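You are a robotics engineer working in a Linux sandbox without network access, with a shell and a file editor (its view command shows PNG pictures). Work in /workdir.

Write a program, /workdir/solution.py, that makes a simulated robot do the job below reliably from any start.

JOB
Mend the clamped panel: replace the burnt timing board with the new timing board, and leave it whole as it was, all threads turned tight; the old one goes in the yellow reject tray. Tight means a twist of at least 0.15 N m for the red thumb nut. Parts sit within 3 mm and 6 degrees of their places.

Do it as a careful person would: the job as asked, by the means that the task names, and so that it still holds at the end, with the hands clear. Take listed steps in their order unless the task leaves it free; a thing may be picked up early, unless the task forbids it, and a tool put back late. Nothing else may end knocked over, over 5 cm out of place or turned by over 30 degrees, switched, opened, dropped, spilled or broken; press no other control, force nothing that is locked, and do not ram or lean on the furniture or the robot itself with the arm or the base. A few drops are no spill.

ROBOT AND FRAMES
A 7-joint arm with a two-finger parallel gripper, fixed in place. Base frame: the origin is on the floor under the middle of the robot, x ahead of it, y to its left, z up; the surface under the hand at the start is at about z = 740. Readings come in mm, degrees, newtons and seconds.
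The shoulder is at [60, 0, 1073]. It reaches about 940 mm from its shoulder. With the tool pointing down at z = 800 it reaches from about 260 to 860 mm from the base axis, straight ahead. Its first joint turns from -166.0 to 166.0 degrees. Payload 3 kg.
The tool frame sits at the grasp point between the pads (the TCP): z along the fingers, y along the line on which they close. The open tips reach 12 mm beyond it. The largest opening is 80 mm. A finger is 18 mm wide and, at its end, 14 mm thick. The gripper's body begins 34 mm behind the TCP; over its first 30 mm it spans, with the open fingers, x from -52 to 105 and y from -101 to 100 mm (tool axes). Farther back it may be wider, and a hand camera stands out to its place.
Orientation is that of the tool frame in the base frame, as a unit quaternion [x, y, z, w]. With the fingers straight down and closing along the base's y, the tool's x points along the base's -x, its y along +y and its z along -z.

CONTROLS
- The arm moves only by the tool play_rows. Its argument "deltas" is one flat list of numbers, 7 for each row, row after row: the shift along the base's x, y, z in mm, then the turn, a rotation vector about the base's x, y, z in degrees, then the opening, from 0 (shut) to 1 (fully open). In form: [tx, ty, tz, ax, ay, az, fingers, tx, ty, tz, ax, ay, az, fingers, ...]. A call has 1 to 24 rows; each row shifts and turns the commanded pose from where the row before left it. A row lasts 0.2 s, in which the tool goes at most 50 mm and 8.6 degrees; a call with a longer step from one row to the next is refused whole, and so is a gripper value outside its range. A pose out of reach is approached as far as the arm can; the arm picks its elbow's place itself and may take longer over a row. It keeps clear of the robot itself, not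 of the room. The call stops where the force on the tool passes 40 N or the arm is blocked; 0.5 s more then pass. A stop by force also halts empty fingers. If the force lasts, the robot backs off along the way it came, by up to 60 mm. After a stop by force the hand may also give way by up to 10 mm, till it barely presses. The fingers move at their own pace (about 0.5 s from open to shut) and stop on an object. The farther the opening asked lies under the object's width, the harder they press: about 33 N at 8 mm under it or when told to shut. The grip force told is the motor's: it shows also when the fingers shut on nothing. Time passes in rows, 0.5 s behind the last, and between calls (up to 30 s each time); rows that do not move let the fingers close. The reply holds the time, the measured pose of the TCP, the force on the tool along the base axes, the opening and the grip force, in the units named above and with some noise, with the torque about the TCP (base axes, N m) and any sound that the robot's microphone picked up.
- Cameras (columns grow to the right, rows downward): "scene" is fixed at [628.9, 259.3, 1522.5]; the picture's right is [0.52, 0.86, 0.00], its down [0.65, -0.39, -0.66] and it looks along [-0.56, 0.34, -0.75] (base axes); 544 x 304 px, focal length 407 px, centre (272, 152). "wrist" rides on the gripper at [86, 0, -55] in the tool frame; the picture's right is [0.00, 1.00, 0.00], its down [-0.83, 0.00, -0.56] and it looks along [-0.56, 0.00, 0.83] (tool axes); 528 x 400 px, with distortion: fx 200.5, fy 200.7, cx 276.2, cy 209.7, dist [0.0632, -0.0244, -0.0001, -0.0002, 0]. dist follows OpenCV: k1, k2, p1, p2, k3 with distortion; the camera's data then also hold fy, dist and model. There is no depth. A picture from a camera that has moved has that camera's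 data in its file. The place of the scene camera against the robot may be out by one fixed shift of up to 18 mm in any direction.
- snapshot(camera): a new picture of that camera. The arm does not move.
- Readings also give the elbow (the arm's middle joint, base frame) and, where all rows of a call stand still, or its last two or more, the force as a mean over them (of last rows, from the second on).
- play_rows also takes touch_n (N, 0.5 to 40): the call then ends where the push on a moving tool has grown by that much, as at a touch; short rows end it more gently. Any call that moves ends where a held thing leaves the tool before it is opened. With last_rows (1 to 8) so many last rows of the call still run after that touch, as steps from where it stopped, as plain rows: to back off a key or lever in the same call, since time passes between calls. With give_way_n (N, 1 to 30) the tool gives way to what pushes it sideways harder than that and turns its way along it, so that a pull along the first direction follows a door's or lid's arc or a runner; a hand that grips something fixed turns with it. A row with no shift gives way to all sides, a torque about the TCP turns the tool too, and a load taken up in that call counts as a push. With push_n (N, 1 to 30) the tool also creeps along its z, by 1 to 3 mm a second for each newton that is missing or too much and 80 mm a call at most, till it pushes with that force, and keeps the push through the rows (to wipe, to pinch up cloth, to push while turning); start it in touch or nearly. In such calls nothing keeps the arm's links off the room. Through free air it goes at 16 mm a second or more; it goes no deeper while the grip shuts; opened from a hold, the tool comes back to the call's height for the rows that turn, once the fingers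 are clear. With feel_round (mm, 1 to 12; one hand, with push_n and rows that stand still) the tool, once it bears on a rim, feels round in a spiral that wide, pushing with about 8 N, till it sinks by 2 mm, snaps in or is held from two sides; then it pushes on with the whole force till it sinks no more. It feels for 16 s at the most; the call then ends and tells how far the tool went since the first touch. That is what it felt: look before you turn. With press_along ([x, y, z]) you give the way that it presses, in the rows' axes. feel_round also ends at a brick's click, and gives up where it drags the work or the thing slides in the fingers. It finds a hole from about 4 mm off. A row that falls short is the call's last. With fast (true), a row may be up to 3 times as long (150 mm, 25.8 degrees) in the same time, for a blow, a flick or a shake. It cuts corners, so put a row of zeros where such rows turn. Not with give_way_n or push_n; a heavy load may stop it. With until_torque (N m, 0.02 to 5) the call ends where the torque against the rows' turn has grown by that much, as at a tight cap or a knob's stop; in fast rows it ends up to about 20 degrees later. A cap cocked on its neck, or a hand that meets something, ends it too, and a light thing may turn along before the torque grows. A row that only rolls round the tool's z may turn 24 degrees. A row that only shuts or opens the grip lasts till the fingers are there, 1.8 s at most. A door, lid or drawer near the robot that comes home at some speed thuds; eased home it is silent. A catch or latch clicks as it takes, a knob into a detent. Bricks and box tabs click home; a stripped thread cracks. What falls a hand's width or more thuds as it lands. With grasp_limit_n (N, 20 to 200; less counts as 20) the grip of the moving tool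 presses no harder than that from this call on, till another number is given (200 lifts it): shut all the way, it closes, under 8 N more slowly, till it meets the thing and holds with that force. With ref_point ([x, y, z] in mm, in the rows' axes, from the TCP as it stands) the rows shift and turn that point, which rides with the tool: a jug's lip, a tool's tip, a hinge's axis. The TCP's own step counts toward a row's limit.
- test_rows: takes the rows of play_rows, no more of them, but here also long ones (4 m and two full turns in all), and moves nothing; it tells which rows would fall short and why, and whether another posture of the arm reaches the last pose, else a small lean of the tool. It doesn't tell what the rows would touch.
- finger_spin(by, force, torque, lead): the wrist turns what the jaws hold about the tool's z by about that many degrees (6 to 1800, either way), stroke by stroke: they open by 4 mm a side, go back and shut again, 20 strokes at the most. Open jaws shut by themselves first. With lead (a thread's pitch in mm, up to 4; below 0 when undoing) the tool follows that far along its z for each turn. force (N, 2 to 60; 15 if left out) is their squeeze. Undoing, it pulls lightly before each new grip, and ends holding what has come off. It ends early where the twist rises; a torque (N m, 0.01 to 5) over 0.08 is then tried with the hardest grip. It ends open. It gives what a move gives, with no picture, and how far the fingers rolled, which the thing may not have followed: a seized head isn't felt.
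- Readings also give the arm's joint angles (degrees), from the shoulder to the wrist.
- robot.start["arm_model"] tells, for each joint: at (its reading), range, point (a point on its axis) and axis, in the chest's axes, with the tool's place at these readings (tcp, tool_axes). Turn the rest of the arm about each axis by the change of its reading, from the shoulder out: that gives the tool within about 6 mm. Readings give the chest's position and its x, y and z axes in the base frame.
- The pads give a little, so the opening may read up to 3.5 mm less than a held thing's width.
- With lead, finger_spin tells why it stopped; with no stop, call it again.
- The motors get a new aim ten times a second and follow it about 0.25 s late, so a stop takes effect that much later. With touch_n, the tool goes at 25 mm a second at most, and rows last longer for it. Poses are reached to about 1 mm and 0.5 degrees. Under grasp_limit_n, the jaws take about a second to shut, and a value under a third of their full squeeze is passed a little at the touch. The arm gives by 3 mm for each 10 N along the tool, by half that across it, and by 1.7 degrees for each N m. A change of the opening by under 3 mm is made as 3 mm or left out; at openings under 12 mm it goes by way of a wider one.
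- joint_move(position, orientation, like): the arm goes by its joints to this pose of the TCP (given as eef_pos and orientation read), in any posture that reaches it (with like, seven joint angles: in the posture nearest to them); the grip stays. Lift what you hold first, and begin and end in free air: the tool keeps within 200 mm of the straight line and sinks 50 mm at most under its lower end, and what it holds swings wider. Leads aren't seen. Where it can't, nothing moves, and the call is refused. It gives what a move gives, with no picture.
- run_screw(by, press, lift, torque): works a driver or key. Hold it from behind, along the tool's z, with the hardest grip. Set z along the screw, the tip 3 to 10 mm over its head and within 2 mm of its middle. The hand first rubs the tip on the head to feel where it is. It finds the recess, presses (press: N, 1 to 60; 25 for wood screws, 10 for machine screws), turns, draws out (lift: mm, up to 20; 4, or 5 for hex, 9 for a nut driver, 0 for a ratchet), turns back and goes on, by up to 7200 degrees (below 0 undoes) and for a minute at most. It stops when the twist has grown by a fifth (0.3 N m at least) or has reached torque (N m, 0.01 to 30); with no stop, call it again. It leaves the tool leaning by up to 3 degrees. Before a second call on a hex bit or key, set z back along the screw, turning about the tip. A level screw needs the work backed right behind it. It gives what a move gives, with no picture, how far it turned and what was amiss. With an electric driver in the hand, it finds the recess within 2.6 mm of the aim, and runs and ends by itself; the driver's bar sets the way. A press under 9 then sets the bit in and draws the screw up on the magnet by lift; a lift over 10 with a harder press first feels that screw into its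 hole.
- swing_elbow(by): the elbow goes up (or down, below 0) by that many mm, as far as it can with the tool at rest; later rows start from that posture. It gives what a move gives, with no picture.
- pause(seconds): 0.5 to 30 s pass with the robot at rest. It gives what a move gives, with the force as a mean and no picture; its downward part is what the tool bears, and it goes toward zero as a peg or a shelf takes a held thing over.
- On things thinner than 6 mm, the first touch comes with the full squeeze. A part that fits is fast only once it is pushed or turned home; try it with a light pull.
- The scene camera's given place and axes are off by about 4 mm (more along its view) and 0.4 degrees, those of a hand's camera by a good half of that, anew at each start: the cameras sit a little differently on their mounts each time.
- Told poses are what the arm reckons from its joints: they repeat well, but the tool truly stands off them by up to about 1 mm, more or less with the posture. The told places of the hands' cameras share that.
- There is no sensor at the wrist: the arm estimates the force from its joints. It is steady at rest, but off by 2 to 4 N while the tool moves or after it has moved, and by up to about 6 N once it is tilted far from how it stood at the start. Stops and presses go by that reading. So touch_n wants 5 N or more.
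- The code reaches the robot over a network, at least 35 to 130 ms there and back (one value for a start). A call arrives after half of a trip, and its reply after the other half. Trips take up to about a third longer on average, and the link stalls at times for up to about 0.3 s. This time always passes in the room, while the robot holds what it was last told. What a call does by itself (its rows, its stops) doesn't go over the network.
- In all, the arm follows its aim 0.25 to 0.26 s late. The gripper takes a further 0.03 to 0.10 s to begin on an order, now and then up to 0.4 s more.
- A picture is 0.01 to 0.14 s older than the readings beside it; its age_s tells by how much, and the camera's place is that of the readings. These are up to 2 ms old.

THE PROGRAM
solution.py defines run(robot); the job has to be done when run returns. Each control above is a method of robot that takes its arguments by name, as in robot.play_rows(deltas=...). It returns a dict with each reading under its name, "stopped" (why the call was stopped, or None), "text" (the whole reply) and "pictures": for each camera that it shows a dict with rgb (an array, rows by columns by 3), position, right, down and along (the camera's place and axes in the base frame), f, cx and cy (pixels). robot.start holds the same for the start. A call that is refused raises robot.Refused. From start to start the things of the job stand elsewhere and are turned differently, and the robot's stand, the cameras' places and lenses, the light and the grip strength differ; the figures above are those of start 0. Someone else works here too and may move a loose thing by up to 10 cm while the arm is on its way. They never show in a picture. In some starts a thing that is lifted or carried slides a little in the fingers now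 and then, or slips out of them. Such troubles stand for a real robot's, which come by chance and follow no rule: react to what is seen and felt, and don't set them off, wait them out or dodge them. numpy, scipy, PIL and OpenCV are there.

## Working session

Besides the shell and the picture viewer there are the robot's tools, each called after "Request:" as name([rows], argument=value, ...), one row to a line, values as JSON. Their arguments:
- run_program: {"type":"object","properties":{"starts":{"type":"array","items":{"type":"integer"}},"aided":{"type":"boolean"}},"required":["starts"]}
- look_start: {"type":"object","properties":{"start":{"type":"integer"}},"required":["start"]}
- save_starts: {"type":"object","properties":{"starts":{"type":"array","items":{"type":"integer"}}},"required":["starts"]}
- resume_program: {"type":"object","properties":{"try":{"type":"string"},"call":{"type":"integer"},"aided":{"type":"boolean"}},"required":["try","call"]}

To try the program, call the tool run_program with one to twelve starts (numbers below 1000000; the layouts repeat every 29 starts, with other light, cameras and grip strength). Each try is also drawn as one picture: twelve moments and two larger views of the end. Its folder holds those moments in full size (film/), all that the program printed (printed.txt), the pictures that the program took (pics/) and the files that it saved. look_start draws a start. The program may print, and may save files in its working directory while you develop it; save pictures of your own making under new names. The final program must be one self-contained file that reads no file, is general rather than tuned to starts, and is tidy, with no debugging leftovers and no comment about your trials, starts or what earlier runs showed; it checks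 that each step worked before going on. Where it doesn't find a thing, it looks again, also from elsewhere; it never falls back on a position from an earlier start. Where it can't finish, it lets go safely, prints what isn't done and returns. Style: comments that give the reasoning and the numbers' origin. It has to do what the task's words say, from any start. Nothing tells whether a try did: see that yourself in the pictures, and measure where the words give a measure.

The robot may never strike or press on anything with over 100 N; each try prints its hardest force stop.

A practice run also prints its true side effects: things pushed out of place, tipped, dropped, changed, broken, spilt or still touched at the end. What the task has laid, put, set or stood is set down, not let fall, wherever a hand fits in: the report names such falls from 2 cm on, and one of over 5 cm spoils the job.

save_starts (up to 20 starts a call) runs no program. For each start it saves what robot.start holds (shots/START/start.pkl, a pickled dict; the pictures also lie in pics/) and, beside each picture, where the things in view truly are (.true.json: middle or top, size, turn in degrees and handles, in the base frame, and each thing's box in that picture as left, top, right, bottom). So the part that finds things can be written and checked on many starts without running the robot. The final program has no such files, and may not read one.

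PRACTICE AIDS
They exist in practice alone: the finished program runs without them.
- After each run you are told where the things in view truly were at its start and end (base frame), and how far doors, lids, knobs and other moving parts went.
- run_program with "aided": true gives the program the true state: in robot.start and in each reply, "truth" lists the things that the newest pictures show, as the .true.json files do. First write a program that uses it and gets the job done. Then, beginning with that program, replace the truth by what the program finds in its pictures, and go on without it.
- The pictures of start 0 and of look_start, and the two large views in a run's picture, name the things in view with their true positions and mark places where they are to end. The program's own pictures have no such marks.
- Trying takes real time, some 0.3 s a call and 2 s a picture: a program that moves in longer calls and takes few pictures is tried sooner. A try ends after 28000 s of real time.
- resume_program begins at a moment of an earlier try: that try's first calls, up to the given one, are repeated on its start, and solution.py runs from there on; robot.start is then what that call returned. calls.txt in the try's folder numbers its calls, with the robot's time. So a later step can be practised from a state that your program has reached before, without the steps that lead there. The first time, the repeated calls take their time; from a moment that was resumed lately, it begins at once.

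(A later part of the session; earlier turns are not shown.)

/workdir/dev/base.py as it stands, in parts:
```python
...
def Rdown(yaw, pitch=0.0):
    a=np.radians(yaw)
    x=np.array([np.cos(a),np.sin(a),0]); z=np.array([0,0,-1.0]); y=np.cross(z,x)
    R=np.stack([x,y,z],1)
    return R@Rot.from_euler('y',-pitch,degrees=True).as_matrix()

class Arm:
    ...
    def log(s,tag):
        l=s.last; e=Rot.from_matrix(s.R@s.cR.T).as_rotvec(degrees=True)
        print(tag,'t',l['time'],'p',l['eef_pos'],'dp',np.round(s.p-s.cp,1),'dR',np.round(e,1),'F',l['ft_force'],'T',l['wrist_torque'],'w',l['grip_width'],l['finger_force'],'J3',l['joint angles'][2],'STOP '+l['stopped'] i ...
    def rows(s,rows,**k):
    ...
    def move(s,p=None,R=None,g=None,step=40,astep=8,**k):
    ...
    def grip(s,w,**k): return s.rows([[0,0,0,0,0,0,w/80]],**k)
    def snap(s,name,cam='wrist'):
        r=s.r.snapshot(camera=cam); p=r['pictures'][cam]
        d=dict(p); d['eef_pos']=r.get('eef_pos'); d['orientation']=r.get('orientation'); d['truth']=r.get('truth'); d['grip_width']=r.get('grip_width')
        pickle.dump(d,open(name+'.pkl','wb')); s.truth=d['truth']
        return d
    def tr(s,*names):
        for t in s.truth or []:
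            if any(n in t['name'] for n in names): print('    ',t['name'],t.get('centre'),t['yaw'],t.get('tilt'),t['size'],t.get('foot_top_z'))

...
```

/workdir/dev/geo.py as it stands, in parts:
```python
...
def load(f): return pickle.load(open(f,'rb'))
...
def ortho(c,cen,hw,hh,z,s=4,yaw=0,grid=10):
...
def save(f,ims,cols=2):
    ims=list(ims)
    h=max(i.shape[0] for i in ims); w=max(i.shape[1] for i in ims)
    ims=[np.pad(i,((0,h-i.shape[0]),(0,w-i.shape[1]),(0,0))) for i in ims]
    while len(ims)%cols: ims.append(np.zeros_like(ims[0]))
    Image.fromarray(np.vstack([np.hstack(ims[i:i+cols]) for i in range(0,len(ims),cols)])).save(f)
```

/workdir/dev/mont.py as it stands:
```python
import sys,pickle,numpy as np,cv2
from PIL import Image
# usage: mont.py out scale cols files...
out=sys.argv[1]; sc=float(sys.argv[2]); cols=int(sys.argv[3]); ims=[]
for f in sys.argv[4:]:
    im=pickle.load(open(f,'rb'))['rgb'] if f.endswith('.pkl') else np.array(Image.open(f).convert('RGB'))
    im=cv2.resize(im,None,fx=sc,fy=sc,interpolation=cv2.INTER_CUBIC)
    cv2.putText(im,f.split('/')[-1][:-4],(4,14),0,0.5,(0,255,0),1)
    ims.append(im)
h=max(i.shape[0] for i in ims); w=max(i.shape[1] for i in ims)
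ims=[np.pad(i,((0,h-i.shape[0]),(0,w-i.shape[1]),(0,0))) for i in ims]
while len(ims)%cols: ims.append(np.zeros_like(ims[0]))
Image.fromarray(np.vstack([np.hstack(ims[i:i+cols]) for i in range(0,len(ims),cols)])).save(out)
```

View /workdir/pics/m.png

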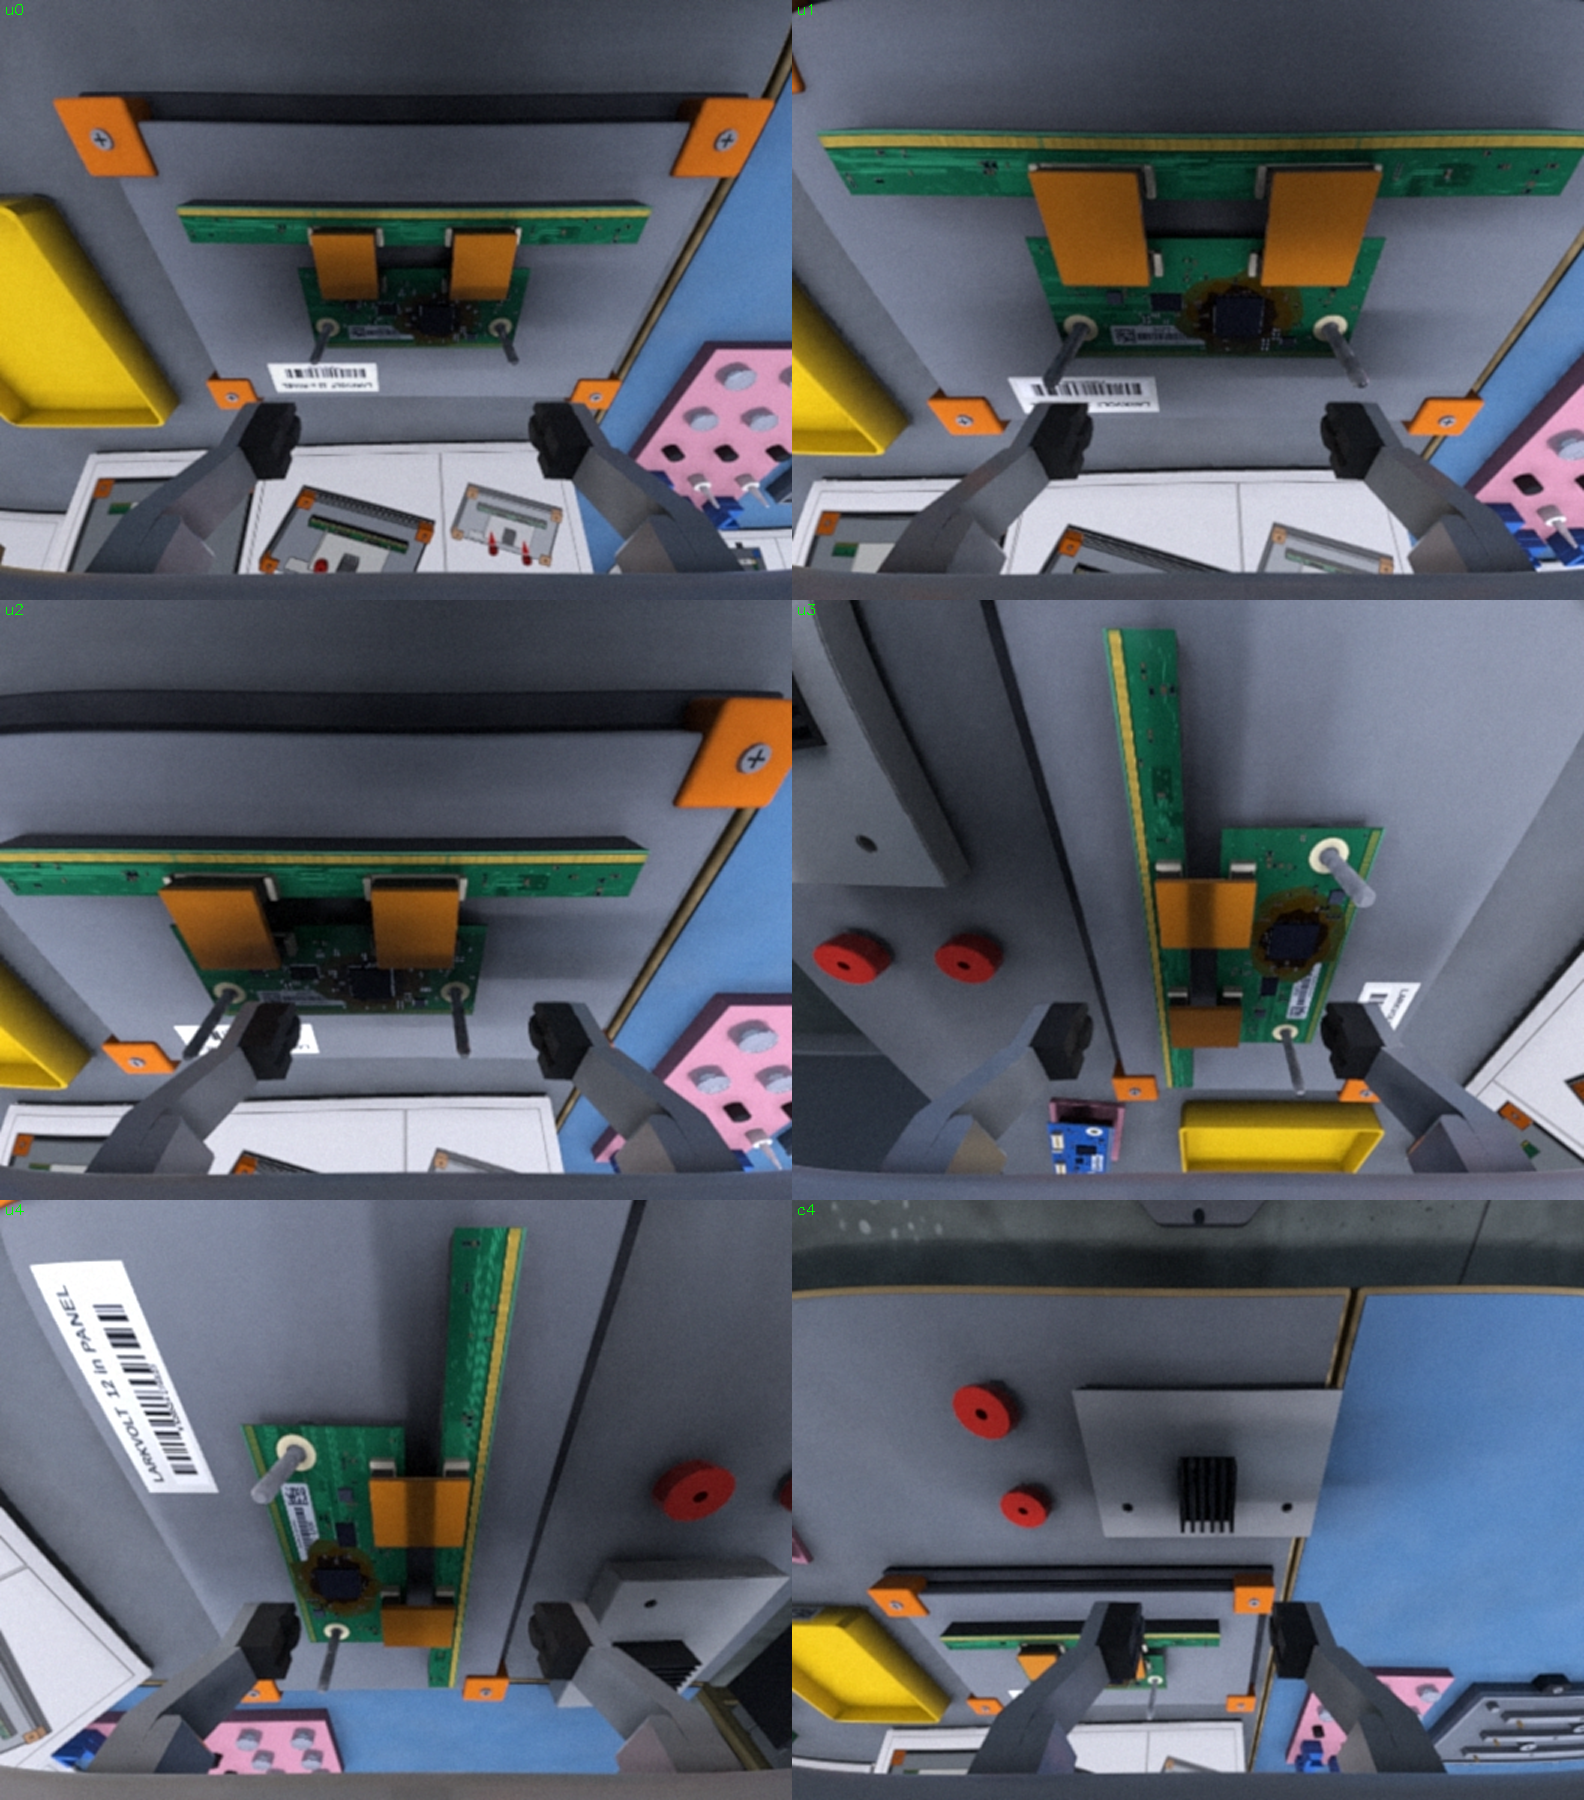

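```bash
cd /workdir; python3 -c "
import sys; sys.path.insert(0,'dev')
from geo import *
R='runs/006_start0/'
u1=load(R+'u1.pkl'); u2=load(R+'u2.pkl'); u3=load(R+'u3.pkl');u4=load(R+'u4.pkl')
save('pics/m.png',[ortho(u1,(80,591),70,50,774,5),ortho(u1,(80,591),70,50,784,5),ortho(u3,(80,591),70,50,774,5),ortho(u4,(80,591),70,50,774,5)])
def crop(c,x0,y0,x1,y1,s=5): 
    im=cv2.resize(c['rgb'][y0:y1,x0:x1],None,fx=s,fy=s,interpolation=cv2.INTER_CUBIC); return (255*(im/255.)**0.6).astype(np.uint8)
save('pics/m2.png',[crop(u2,220,165,340,260),crop(u4,230,160,350,255),crop(load(R+'c2.pkl'),130,180,430,390,2),crop(load(R+'c3.pkl'),130,180,430,390,2)])
"
```

```text
(no output)
```

View /workdir/pics/m.png

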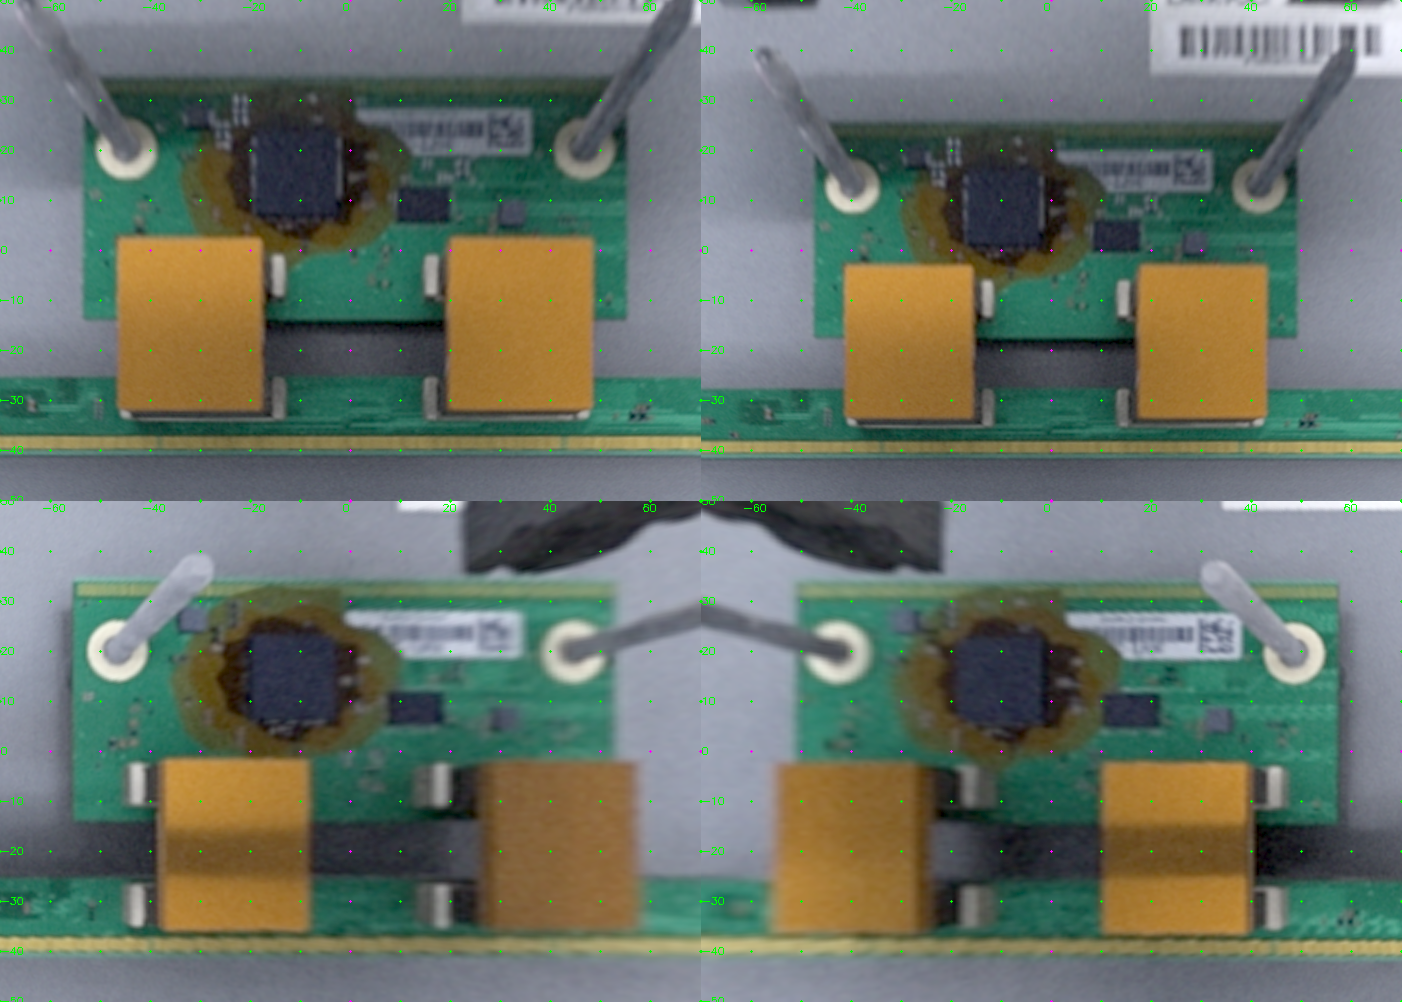

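View /workdir/pics/m2.png

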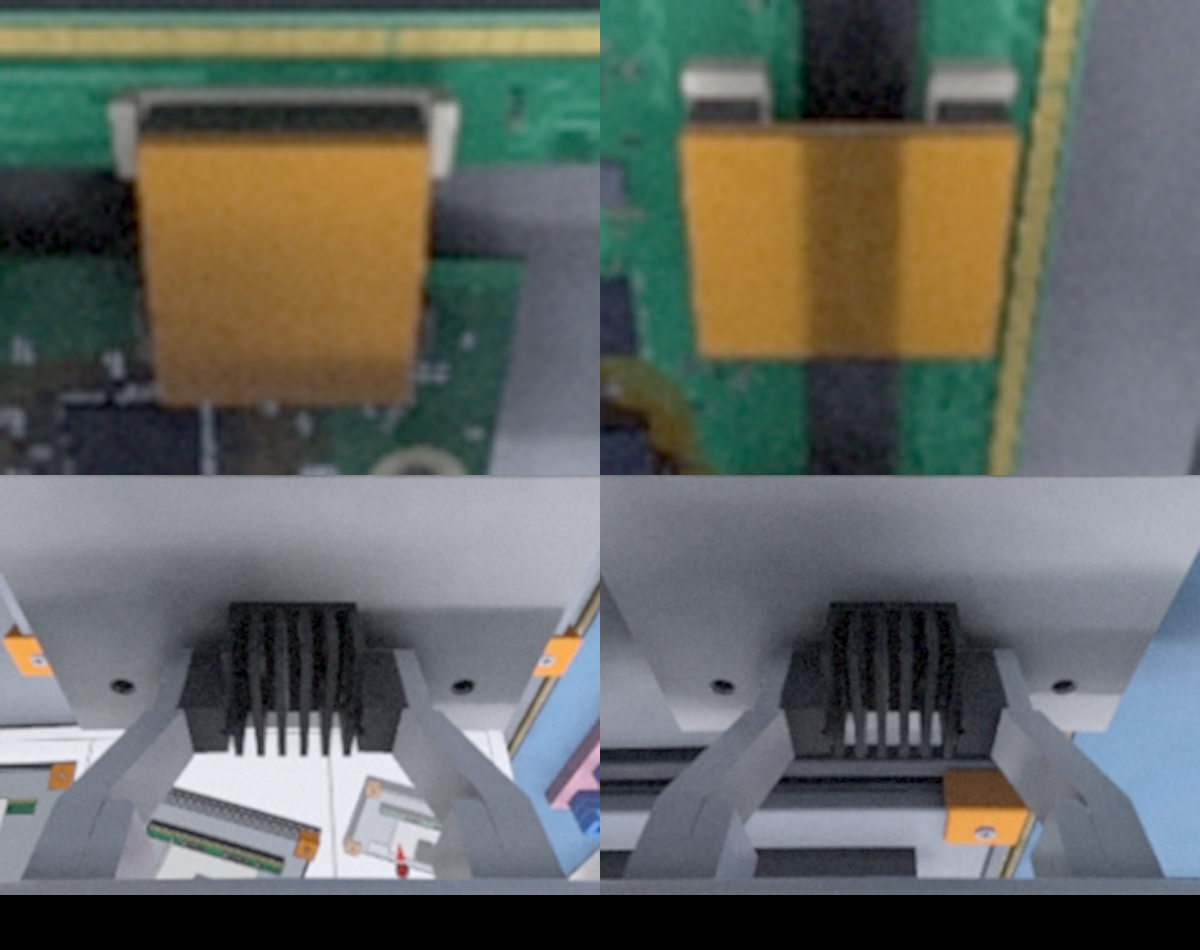

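```bash
cd /workdir; tail -2 runs/006_start0/calls.txt; cat > dev/e5.py <<'EOF'
def run(robot):
    a=Arm(robot)
    for i,x in enumerate((50,110)):
        a.move([x,573,830],Rdown(180),g=39/80); a.snap('l%da'%i)
        a.move([x,573,790.5],step=10,touch_n=8); a.log('at link'); a.snap('l%db'%i)
        a.grip(0); a.log('grip'); a.snap('l%dc'%i)
        for k in range(8):
            a.rows([[0,0,.5,0,0,0,0]]*3+[[0]*7]*2); a.log(' pull')
        a.move([x,573,820],step=10); a.snap('l%dd'%i); a.tr('link','burnt')
        P=[160,400+55*i]
        a.move(P+[820]); a.move(P+[770]); a.move(P+[745],step=5,touch_n=6); a.log('down'); a.grip(39); a.snap('l%de'%i); a.move(P+[820]); a.snap('l%df'%i); a.tr('link')
    a.move([80,600,850],Rdown(270),g=1)
    a.move([80,630,810]); a.snap('u1'); a.move([80,630,850]);a.move([80,600,850],Rdown(180)); a.move([100,600,810]); a.snap('u2')
    a.move([80,600,850],g=0)
    for nm,(x,y) in dict(panel=(80,650),strip=(80,550),board=(90,595),chip=(69,608),socket=(110,585),stud=(127,613)).items():
        a.move([x,y+(6 if nm=='stud' else 0),825]); a.move([x,y+(6 if nm=='stud' else 0),750],step=2,touch_n=6); a.log(nm); a.move(a.cp+[0,0,4]); a.move([x,y,825])
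EOF
cat dev/base.py dev/e5.py > solution.py
```

```text
217 311.1 s play_rows
218 314.1 s play_rows
```

Request:
resume_program(try="runs/006_start0", call=218, aided=true)

```text
start 0: the program ran to its end; ended at 419 s after 79 calls; force stops 0; side effects: none; picture: runs/007_start0/film.png
truly, at the start (base frame, mm): new timing board middle [318.0, 466.0, 761.0], turned -12.0 degrees; shield cover middle [80.0, 591.0, 789.0], turned 0.0 degrees; red thumb nut middle [33.0, 613.0, 797.0], turned 0.0 degrees; red thumb nut middle [127.0, 613.0, 797.0], turned 0.0 degrees; yellow reject tray top [320.0, 633.0, 744.0], turned -180.0 degrees; board rest middle [318.0, 466.0, 749.0], turned -12.0 degrees
truly, at the end (base frame, mm): new timing board middle [318.0, 466.0, 761.0], turned -12.0 degrees; shield cover middle [-10.0, 429.0, 755.0], turned 0.0 degrees; amber cable link middle [160.0, 401.0, 744.0], turned 0.0 degrees; amber cable link middle [160.0, 456.0, 744.0], turned 0.0 degrees; red thumb nut middle [100.0, 399.0, 747.0], turned -113.0 degrees; red thumb nut middle [100.0, 455.0, 747.0], turned -113.0 degrees; burnt timing board middle [80.0, 603.0, 775.0], turned 0.0 degrees; yellow reject tray top [320.0, 633.0, 744.0], turned -180.0 degrees; yellow reject tray middle [320.0, 633.0, 751.0], turned 0.0 degrees; timing board leaflet middle [155.0, 863.0, 873.0], turned 2.0 degrees; board rest middle [318.0, 466.0, 749.0], turned -12.0 degrees; timing board box middle [515.0, 708.0, 754.0], turned 3.0 degrees; small brown carton left top flap middle [530.0, 603.0, 748.0], turned to 0.0 degrees (shut 90.0, open 0.0); small brown carton left wall middle [530.0, 523.0, 748.0], turned to 2.0 degrees (shut 90.0, open 0.0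); small brown carton left bottom flap middle [530.0, 443.0, 748.0], turned to 0.0 degrees (shut 90.0, open 0.0); small brown carton front top flap middle [565.0, 607.0, 742.0], turned to 0.0 degrees (shut 90.0, open 0.0)
truly, parts that move: small brown carton left wall turns from 90 (shut) to 0 (open) degrees: 2 at the start, 2 to 2 on the way, 2 at the end; small brown carton left top flap turns from 90 (shut) to 0 (open) degrees: 0 at the start, 0 to 0 on the way, 0 at the end; small brown carton left bottom flap turns from 90 (shut) to 0 (open) degrees: 0 at the start, 0 to 0 on the way, 0 at the end; small brown carton front bottom flap turns from 90 (shut) to 0 (open) degrees: 0 at the start, 0 to 0 on the way, 0 at the end; small brown carton front top flap turns from 90 (shut) to 0 (open) degrees: 0 at the start, 0 to 0 on the way, 0 at the end
802.3] dp [ 0.4  0.3 -0.2] dR [0.  0.  0.1] F [0.7, -0.4, -0.8] T [-0.09, 0.07, 0.02] w 30.1 33.5 J3 -2.2  []
     amber cable link [160.0, 401.0, 744.0] 0.0 0 [26.0, 31.0, 9.0] [740.0, 749.0]
     amber cable link [110.0, 573.0, 809.0] 0.0 0 [26.0, 31.0, 9.0] [804.0, 813.0]
     burnt timing board [80.0, 603.0, 775.0] 0.0 0 [112.0, 50.0, 5.0] [772.0, 777.0]
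down t 361.5 p [160.8, 455.0, 758.4] dp [0. 0. 0.] dR [0. 0. 0.] F [0.5, -1.6, 0.5] T [0.05, 0.03, 0.06] w 29.9 33.5 J3 -3.1 STOP stopped in row 5: the force on the tool changed by as much as was asked; the commanded pose now lies on the row's line, as far along as the tool got []
     amber cable link [160.0, 401.0, 744.0] 0.0 0 [26.0, 31.0, 9.0] [740.0, 749.0]
     amber cable link [160.0, 456.0, 744.0] 0.0 0 [26.0, 31.0, 9.0] [740.0, 749.0]
panel t 382.3 p [80.1, 650.0, 771.9] dp [0. 0. 0.] dR [0. 0. 0.] F [1.1, -1.9, 0.9] T [0.29, 0.11, 0.03] w 0.0 25.6 J3 -3.0 STOP stopped in row 5: the force on the tool changed by as much as was asked; the commanded pose now lies on the row's line, as far along as the tool got []
strip t 390.6 p [79.6, 550.2, 784.8] dp [0. 0. 0.] dR [0. 0. 0.] F [1.0, -0.7, 0.1] T [0.1, 0.17, 0.06] w 0.0 25.6 J3 -2.5 STOP stopped in row 23: the force on the tool changed by as much as was asked; the commanded pose now lies on the row's line, as far along as the tool got []
board t 398.0 p [89.9, 595.0, 789.0] dp [0. 0. 0.] dR [0. 0. 0.] F [0.3, -1.0, 2.3] T [-0.01, 0.04, 0.09] w 0.0 26.0 J3 -2.2 STOP stopped in row 21: the force on the tool changed by as much as was asked; the commanded pose now lies on the row's line, as far along as the tool got []
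chip t 405.3 p [69.6, 608.0, 786.5] dp [0. 0. 0.] dR [0. 0. 0.] F [0.4, -0.9, 1.3] T [0.02, 0.04, 0.07] w 0.0 24.8 J3 -1.7 STOP stopped in row 21: the force on the tool changed by as much as was asked; the commanded pose now lies on the row's line, as far along as the tool got []
socket t 412.8 p [109.9, 585.4, 786.9] dp [0. 0. 0.] dR [0. 0. 0.] F [0.3, -2.9, 0.0] T [0.22, 0.08, 0.04] w 0.0 25.2 J3 -1.8 STOP stopped in row 21: the force on the tool changed by as much as was asked; the commanded pose now lies on the row's line, as far along as the tool got []
stud t 417.5 p [126.8, 618.4, 813.0] dp [0. 0. 0.] dR [0. 0. 0.] F [1.5, -1.0, 2.0] T [0.02, 0.22, 0.07] w 0.0 26.0 J3 -1.8 STOP stopped in row 8: the force on the tool changed by as much as was asked; the commanded pose now lies on the row's line, as far along as the tool got []
```

```bash
cd /workdir; R=$(ls -d runs/* | tail -1); cut -c1-150 $R/printed.txt | head -32;  python3 dev/mont.py pics/m.png 1.3 2 $R/{l0c,l0d,l1f,u1}.pkl
```

```text
at link t 316.3 p [50.3, 573.1, 790.8] dp [0.3 0.1 0.3] dR [-0.3  0.1  0.2] F [2.1, 0.1, 0.8] T [-0.03, 0.29, 0.0] w 39.4 0.1 J3 -3.0  []
grip t 317.5 p [50.4, 573.0, 790.8] dp [0.4 0.  0.3] dR [-0.3  0.1  0.2] F [1.2, -0.8, 0.3] T [0.11, 0.17, 0.01] w 30.1 33.2 J3 -3.0  ['heard: pop']
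 pull t 319.2 p [50.4, 572.9, 792.2] dp [ 0.4 -0.1  0.2] dR [-0.3  0.1  0.2] F [0.4, -1.0, -0.7] T [0.06, 0.13, 0.0] w 30.1 33.4 J3 -3.0  []
 pull t 320.8 p [50.4, 572.8, 793.9] dp [ 0.4 -0.2  0.4] dR [-0.3  0.1  0.2] F [0.3, -1.4, -0.9] T [0.07, 0.12, 0.01] w 30.1 33.2 J3 -3.0  []
 pull t 322.4 p [50.7, 572.9, 795.1] dp [ 0.7 -0.1  0.1] dR [-0.3  0.1  0.2] F [0.5, -1.4, -0.9] T [0.18, 0.09, -0.03] w 30.1 33.0 J3 -3.0  []
 pull t 324.0 p [50.6, 573.0, 796.9] dp [0.6 0.  0.4] dR [-0.3  0.1  0.2] F [0.0, -1.9, -1.2] T [0.31, 0.05, -0.04] w 30.1 32.6 J3 -3.1  []
 pull t 325.6 p [50.3, 572.9, 797.9] dp [ 0.3 -0.1 -0.1] dR [-0.3  0.1  0.2] F [0.4, -1.7, -0.1] T [0.23, 0.19, -0.1] w 30.1 33.5 J3 -3.1  []
 pull t 327.2 p [50.5, 573.2, 800.0] dp [0.5 0.2 0.5] dR [-0.3  0.1  0.2] F [0.0, -1.9, -1.2] T [0.19, 0.1, -0.13] w 30.1 32.5 J3 -3.1  []
 pull t 328.8 p [50.6, 573.0, 800.9] dp [ 0.6  0.  -0.1] dR [-0.3  0.1  0.2] F [-0.2, -1.3, -1.4] T [0.12, -0.03, -0.12] w 30.1 32.6 J3 -3.1  []
 pull t 330.4 p [50.8, 573.2, 802.9] dp [0.8 0.2 0.4] dR [-0.3  0.1  0.2] F [-0.7, -2.1, -1.9] T [0.21, -0.07, -0.06] w 30.1 33.0 J3 -3.1  []
     amber cable link [50.0, 573.0, 809.0] 0.0 0 [26.0, 31.0, 9.0] [805.0, 814.0]
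     amber cable link [110.0, 573.0, 780.0] 0.0 0 [26.0, 31.0, 9.0] [775.0, 784.0]
     burnt timing board [80.0, 603.0, 775.0] 0.0 0 [112.0, 50.0, 5.0] [772.0, 777.0]
down t 336.0 p [159.8, 400.0, 755.8] dp [0. 0. 0.] dR [0. 0. 0.] F [0.5, -1.1, 1.4] T [0.05, 0.06, -0.07] w 30.1 32.8 J3 -2.2 STOP stopped in row 5: t
     amber cable link [160.0, 401.0, 744.0] 0.0 0 [26.0, 31.0, 9.0] [740.0, 749.0]
     amber cable link [110.0, 573.0, 780.0] 0.0 0 [26.0, 31.0, 9.0] [775.0, 784.0]
at link t 342.3 p [110.5, 573.3, 790.9] dp [0.5 0.3 0.4] dR [0.  0.  0.1] F [1.4, -1.6, 1.5] T [0.2, 0.17, -0.05] w 39.1 0.1 J3 -2.1  []
grip t 343.4 p [110.6, 573.3, 790.9] dp [0.6 0.3 0.4] dR [0.  0.  0.1] F [0.9, -2.4, 0.3] T [0.24, 0.18, -0.01] w 30.1 32.6 J3 -2.1  ['heard: pop']
 pull t 345.2 p [110.7, 573.1, 791.8] dp [ 0.7  0.1 -0.2] dR [-0.1 -0.   0.1] F [-0.1, -2.0, 1.0] T [0.02, 0.01, -0.01] w 30.1 33.2 J3 -2.2  []
 pull t 346.8 p [110.8, 572.9, 792.8] dp [ 0.8 -0.1 -0.7] dR [0.  0.  0.1] F [0.0, -1.3, -0.4] T [-0.04, 0.01, -0.03] w 30.1 33.1 J3 -2.2  []
 pull t 348.4 p [110.9, 573.0, 795.0] dp [ 0.9 -0.  -0. ] dR [0.  0.  0.1] F [-0.7, -1.7, -0.7] T [0.08, 0.03, 0.01] w 30.1 32.9 J3 -2.2  []
 pull t 350.0 p [110.6, 573.0, 796.1] dp [ 0.6 -0.  -0.4] dR [0.  0.  0.1] F [0.3, -1.9, 0.1] T [0.02, 0.11, 0.02] w 30.1 32.8 J3 -2.2  []
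 pull t 351.6 p [110.7, 573.1, 798.2] dp [0.7 0.1 0.2] dR [0.  0.  0.1] F [-0.6, -0.7, -0.5] T [-0.11, -0.07, -0.07] w 30.1 32.8 J3 -2.2  []
 pull t 353.2 p [110.5, 572.9, 798.9] dp [ 0.5 -0.1 -0.6] dR [0.  0.  0.1] F [0.1, -1.9, -0.7] T [0.06, -0.05, -0.07] w 30.1 33.1 J3 -2.2  []
 pull t 354.8 p [110.7, 573.2, 801.1] dp [0.7 0.2 0.1] dR [0.  0.  0.1] F [0.2, -1.5, -2.1] T [-0.02, -0.03, 0.0] w 30.1 32.9 J3 -2.2  []
 pull t 356.4 p [110.4, 573.3, 802.3] dp [ 0.4  0.3 -0.2] dR [0.  0.  0.1] F [0.7, -0.4, -0.8] T [-0.09, 0.07, 0.02] w 30.1 33.5 J3 -2.2  []
     amber cable link [160.0, 401.0, 744.0] 0.0 0 [26.0, 31.0, 9.0] [740.0, 749.0]
     amber cable link [110.0, 573.0, 809.0] 0.0 0 [26.0, 31.0, 9.0] [804.0, 813.0]
     burnt timing board [80.0, 603.0, 775.0] 0.0 0 [112.0, 50.0, 5.0] [772.0, 777.0]
down t 361.5 p [160.8, 455.0, 758.4] dp [0. 0. 0.] dR [0. 0. 0.] F [0.5, -1.6, 0.5] T [0.05, 0.03, 0.06] w 29.9 33.5 J3 -3.1 STOP stopped in row 5: th
     amber cable link [160.0, 401.0, 744.0] 0.0 0 [26.0, 31.0, 9.0] [740.0, 749.0]
     amber cable link [160.0, 456.0, 744.0] 0.0 0 [26.0, 31.0, 9.0] [740.0, 749.0]
```

View /workdir/pics/m.png

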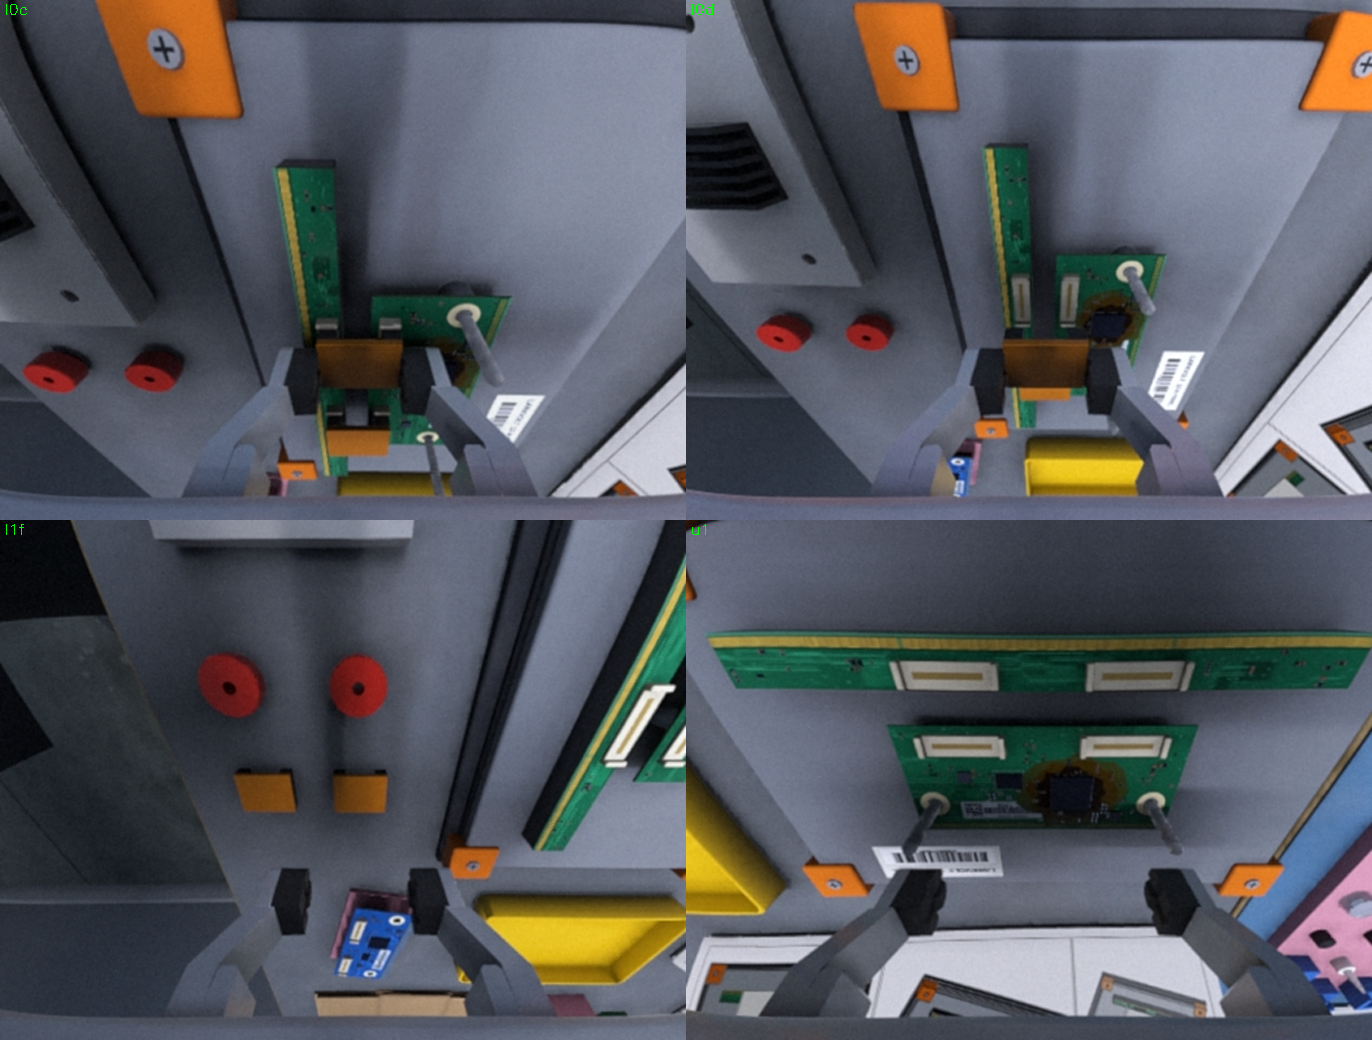

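```bash
cd /workdir; tail -1 runs/007_start0/calls.txt; cat > dev/e6.py <<'EOF'
def run(robot):
    a=Arm(robot); a.g=0
    a.move([110,585,830],Rdown(270),g=38/80); a.snap('b0')
    a.move([110,585,795]); a.move([110,585,780],step=2,touch_n=8); a.log('touch'); a.move(a.cp+[0,0,0.4]); a.log('up'); a.snap('b1')
    a.grip(0); a.log('grip'); a.snap('b2'); a.tr('burnt')
    a.move(a.cp+[0,0,10],step=2,touch_n=10); a.log('lift'); a.snap('b3'); a.tr('burnt')
    a.move(a.cp+[0,0,28],step=4,touch_n=10); a.log('lift'); a.snap('b4'); a.tr('burnt')
    a.move([338,620,825],Rdown(360)); a.snap('b5'); a.tr('burnt')
    a.move([338,663,770]); a.move([338,663,745],step=3,touch_n=8); a.log('tray'); a.grip(40); a.move(a.cp+[0,0,70]); a.snap('b6'); a.tr('burnt')
    a.move([318,466,830],Rdown(258),g=62/80); a.snap('n0')
    a.move([318,466,766.5],step=10,touch_n=8); a.log('at new'); a.snap('n1'); a.grip(0); a.log('grip'); a.snap('n2'); a.tr('new','rest')
    a.move([318,466,825],step=10); a.snap('n3'); a.tr('new','rest')
    a.move([80,630,825],Rdown(270)); a.snap('n4'); a.tr('new')
    a.move([80,603,813]); a.snap('n5'); a.tr('new')
EOF
cat dev/base.py dev/e6.py > solution.py
```

```text
297 419.1 s play_rows
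```

Request:
resume_program(try="runs/007_start0", call=297, aided=true)

```text
start 0: the program ran to its end; ended at 454 s after 31 calls; force stops 0; side effects: none; picture: runs/008_start0/film.png
truly, at the start (base frame, mm): new timing board middle [318.0, 466.0, 761.0], turned -12.0 degrees; shield cover middle [80.0, 591.0, 789.0], turned 0.0 degrees; red thumb nut middle [33.0, 613.0, 797.0], turned 0.0 degrees; red thumb nut middle [127.0, 613.0, 797.0], turned 0.0 degrees; yellow reject tray top [320.0, 633.0, 744.0], turned -180.0 degrees; board rest middle [318.0, 466.0, 749.0], turned -12.0 degrees
truly, at the end (base frame, mm): new timing board middle [330.0, 465.0, 761.0], turned -12.0 degrees; shield cover middle [-10.0, 429.0, 755.0], turned 0.0 degrees; amber cable link middle [160.0, 401.0, 744.0], turned 0.0 degrees; amber cable link middle [160.0, 456.0, 744.0], turned 0.0 degrees; red thumb nut middle [100.0, 399.0, 747.0], turned -113.0 degrees; red thumb nut middle [100.0, 455.0, 747.0], turned -113.0 degrees; burnt timing board middle [321.0, 633.0, 747.0], turned 90.0 degrees; yellow reject tray top [320.0, 633.0, 744.0], turned -180.0 degrees; clear lens middle [-138.0, 668.0, 755.0], turned -180.0 degrees; clear lens middle [-138.0, 713.0, 755.0], turned -180.0 degrees; yellow reject tray middle [320.0, 633.0, 751.0], turned 0.0 degrees; timing board leaflet middle [155.0, 863.0, 873.0], turned 2.0 degrees; push rivet middle [-138.0, 758.0, 751.0], turned -180.0 degrees; clear lens middle [-182.0, 668.0, 755.0], turned -180.0 degrees; board rest middle [318.0, 466.0, 749.0], turned -12.0 degrees; clear lens middle [-182.0, 713.0, 755.0], turned -180.0 degrees
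truly, parts that move: small brown carton left wall turns from 90 (shut) to 0 (open) degrees: 2 at the start, 2 to 2 on the way, 2 at the end; small brown carton left top flap turns from 90 (shut) to 0 (open) degrees: 0 at the start, 0 to 0 on the way, 0 at the end; small brown carton front top flap turns from 90 (shut) to 0 (open) degrees: 0 at the start, 0 to 0 on the way, 0 at the end; small brown carton left bottom flap turns from 90 (shut) to 0 (open) degrees: 0 at the start, 0 to 0 on the way, 0 at the end; small brown carton front bottom flap turns from 90 (shut) to 0 (open) degrees: 0 at the start, 0 to 0 on the way, 0 at the end
touch t 426.6 p [109.9, 585.5, 784.8] dp [0. 0. 0.] dR [0. 0. 0.] F [0.5, -0.8, 0.0] T [0.15, 0.1, 0.16] w 38.0 0.0 J3 14.6 STOP stopped in row 8: the force on the tool changed by as much as was asked; the commanded pose now lies on the row's line, as far along as the tool got []
up t 427.4 p [109.9, 585.5, 784.8] dp [ 0.   0.  -0.4] dR [0. 0. 0.] F [0.4, -0.6, -0.2] T [0.14, 0.12, 0.17] w 38.0 0.0 J3 14.6  []
grip t 428.6 p [109.9, 585.5, 784.9] dp [ 0.   0.  -0.3] dR [0.1 0.1 0. ] F [0.2, -0.7, 0.2] T [0.18, 0.12, 0.13] w 30.8 33.2 J3 14.6  []
     burnt timing board [80.0, 604.0, 775.0] 0.0 0 [112.0, 50.0, 5.0] [772.0, 778.0]
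lift t 430.3 p [109.9, 585.0, 795.2] dp [ 0.  -0.5  0. ] dR [0. 0. 0.] F [0.8, -1.1, -1.5] T [0.09, 0.09, -0.13] w 30.8 32.3 J3 15.1  []
     burnt timing board [80.0, 603.0, 785.0] 0.0 1 [112.0, 50.0, 5.0] [782.0, 788.0]
lift t 432.4 p [109.9, 585.1, 823.4] dp [ 0.  -0.4  0.2] dR [0. 0. 0.] F [-0.1, -1.0, -1.2] T [0.06, 0.15, -0.05] w 30.8 33.4 J3 16.6  []
     burnt timing board [79.0, 603.0, 813.0] 0.0 0 [112.0, 50.0, 5.0] [810.0, 816.0]
     burnt timing board [320.0, 590.0, 815.0] 90.0 0 [112.0, 50.0, 5.0] [811.0, 818.0]
tray t 439.0 p [338.5, 663.6, 756.7] dp [0. 0. 0.] dR [0. 0. 0.] F [1.6, -1.5, 0.2] T [0.21, 0.18, -0.01] w 30.8 32.9 J3 27.0 STOP stopped in row 8: the force on the tool changed by as much as was asked; the commanded pose now lies on the row's line, as far along as the tool got []
     burnt timing board [321.0, 633.0, 747.0] 90.0 0 [112.0, 50.0, 5.0] [744.0, 749.0]
at new t 447.7 p [317.7, 464.8, 772.1] dp [0. 0. 0.] dR [0. 0. 0.] F [-0.6, -1.3, 0.9] T [0.05, 0.0, 0.0] w 61.7 0.0 J3 11.4 STOP stopped in row 7: the force on the tool changed by as much as was asked; the commanded pose now lies on the row's line, as far along as the tool got []
grip t 449.1 p [317.6, 464.7, 772.5] dp [-0.1 -0.1  0.4] dR [0. 0. 0.] F [-1.1, -1.2, 1.8] T [0.09, 0.06, 0.08] w 0.0 25.0 J3 11.5  []
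     new timing board [330.0, 465.0, 761.0] -12.0 0 [112.0, 50.0, 5.0] [758.0, 763.0]
     board rest [318.0, 466.0, 749.0] -12.0 0 [110.0, 60.0, 18.0] [740.0, 758.0]
     new timing board [330.0, 465.0, 761.0] -12.0 0 [112.0, 50.0, 5.0] [758.0, 763.0]
     board rest [318.0, 466.0, 749.0] -12.0 0 [110.0, 60.0, 18.0] [740.0, 758.0]
     new timing board [330.0, 465.0, 761.0] -12.0 0 [112.0, 50.0, 5.0] [758.0, 763.0]
     new timing board [330.0, 465.0, 761.0] -12.0 0 [112.0, 50.0, 5.0] [758.0, 763.0]
```

```bash
cd /workdir; R=$(ls -d runs/* | tail -1); cut -c1-150 $R/printed.txt | head -8;  python3 dev/mont.py pics/m.png 1.0 3 $R/{b2,b4,b6,n2,n3,n5}.pkl
```

```text
touch t 426.6 p [109.9, 585.5, 784.8] dp [0. 0. 0.] dR [0. 0. 0.] F [0.5, -0.8, 0.0] T [0.15, 0.1, 0.16] w 38.0 0.0 J3 14.6 STOP stopped in row 8: the
up t 427.4 p [109.9, 585.5, 784.8] dp [ 0.   0.  -0.4] dR [0. 0. 0.] F [0.4, -0.6, -0.2] T [0.14, 0.12, 0.17] w 38.0 0.0 J3 14.6  []
grip t 428.6 p [109.9, 585.5, 784.9] dp [ 0.   0.  -0.3] dR [0.1 0.1 0. ] F [0.2, -0.7, 0.2] T [0.18, 0.12, 0.13] w 30.8 33.2 J3 14.6  []
     burnt timing board [80.0, 604.0, 775.0] 0.0 0 [112.0, 50.0, 5.0] [772.0, 778.0]
lift t 430.3 p [109.9, 585.0, 795.2] dp [ 0.  -0.5  0. ] dR [0. 0. 0.] F [0.8, -1.1, -1.5] T [0.09, 0.09, -0.13] w 30.8 32.3 J3 15.1  []
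     burnt timing board [80.0, 603.0, 785.0] 0.0 1 [112.0, 50.0, 5.0] [782.0, 788.0]
lift t 432.4 p [109.9, 585.1, 823.4] dp [ 0.  -0.4  0.2] dR [0. 0. 0.] F [-0.1, -1.0, -1.2] T [0.06, 0.15, -0.05] w 30.8 33.4 J3 16.6  []
     burnt timing board [79.0, 603.0, 813.0] 0.0 0 [112.0, 50.0, 5.0] [810.0, 816.0]
```

View /workdir/pics/m.png

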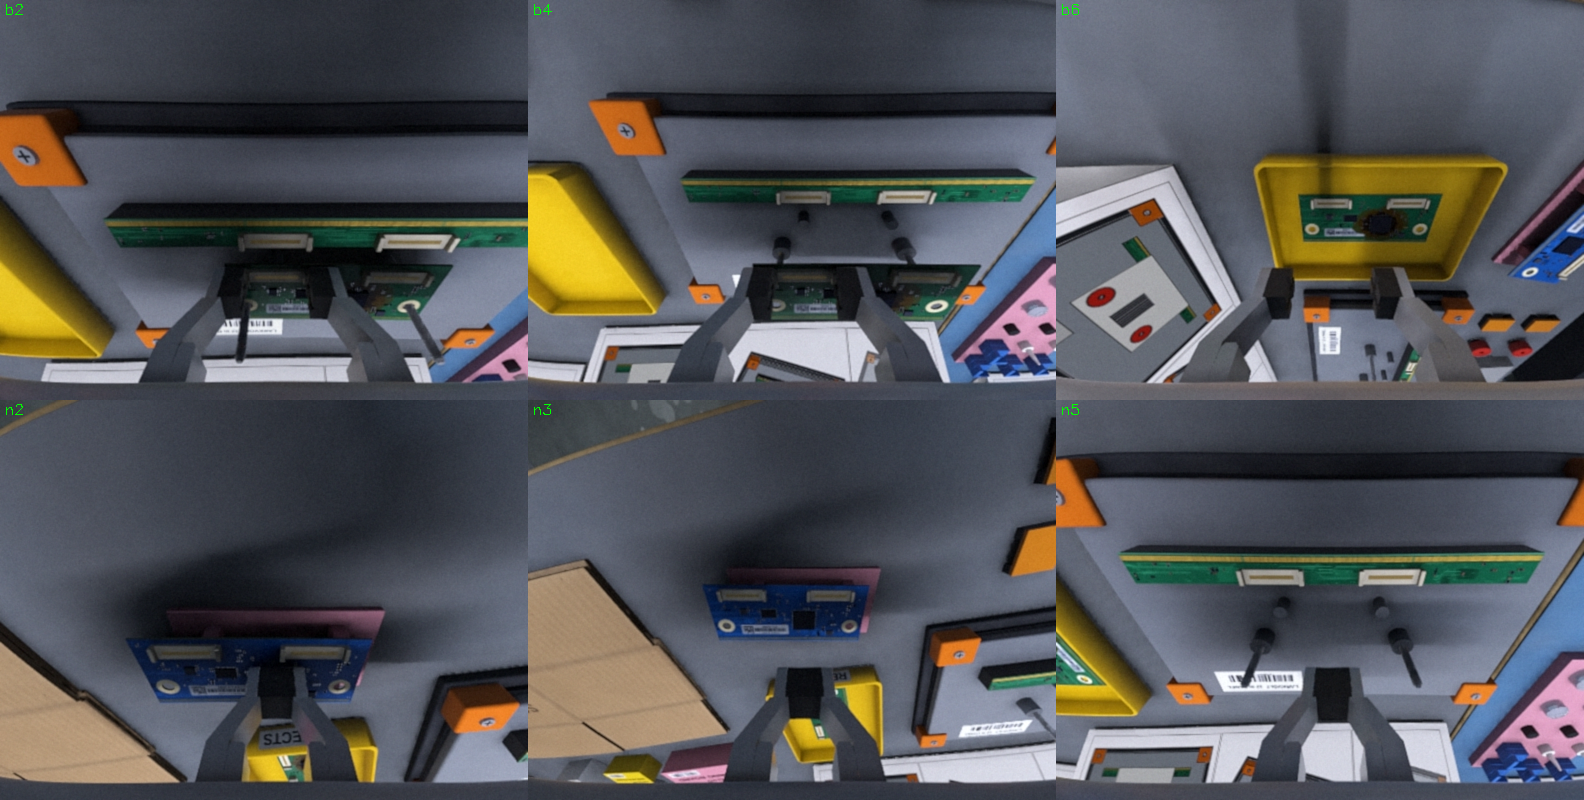

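```bash
cd /workdir; sed -n '312,322p' runs/008_start0/calls.txt | tr '\n' ';'; cat > dev/e7.py <<'EOF'
def run(robot):
    a=Arm(robot)
    a.move([318,466,830],Rdown(348),g=62/80); a.snap('n0')
    a.move([318,466,766.5],step=10,touch_n=8); a.log('at new'); a.snap('n1'); a.grip(0); a.log('grip'); a.snap('n2'); a.tr('new','rest')
    a.move([318,466,825],step=10); a.snap('n3'); a.tr('new','rest')
    a.move([50,603,825],Rdown(360)); a.snap('n4'); a.tr('new')
    a.move([80,603,813]); a.snap('n5'); a.tr('new')
    a.move([80,603,775],step=2,touch_n=8); a.log('down'); a.snap('n6'); a.tr('new')
    a.grip(58); a.log('open'); a.move(a.cp+[0,0,30]); a.snap('n7'); a.tr('new')
    a.move([80,600,820],g=0); a.move([80,605,795]); a.move([80,605,775],step=2,touch_n=15); a.log('press'); a.move([80,603,830]); a.snap('n8'); a.tr('new')
    for i,x in enumerate((50,110)):
        P=[160,400.5+55*i]
        a.move(P+[820],g=39/80); a.move(P+[755.5],step=10); a.grip(0); a.log('grip'); a.move(P+[820]); a.snap('l%da'%i); a.tr('link')
        a.move([x,573,820]); a.move([x,573,797]); a.snap('l%db'%i); a.tr('link')
        for k in range(10):
            a.rows([[0,0,-.5,0,0,0,0]]*3+[[0]*7]*2); a.log(' push')
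            if 'click' in a.last['text']: break
        a.snap('l%dc'%i); a.tr('link')
        a.grip(39); a.log('open'); a.move([x,573,820]); a.snap('l%dd'%i); a.tr('link')
EOF
cat dev/base.py dev/e7.py > solution.py
```

```text
312 436.7 s play_rows;313 439.0 s play_rows;314 440.0 s play_rows;315 441.0 s play_rows;316 441.1 s snapshot;317 444.3 s play_rows;318 444.4 s snapshot;319 447.7 s play_rows;320 447.9 s snapshot;321 449.1 s play_rows;322 449.2 s snapshot;
```

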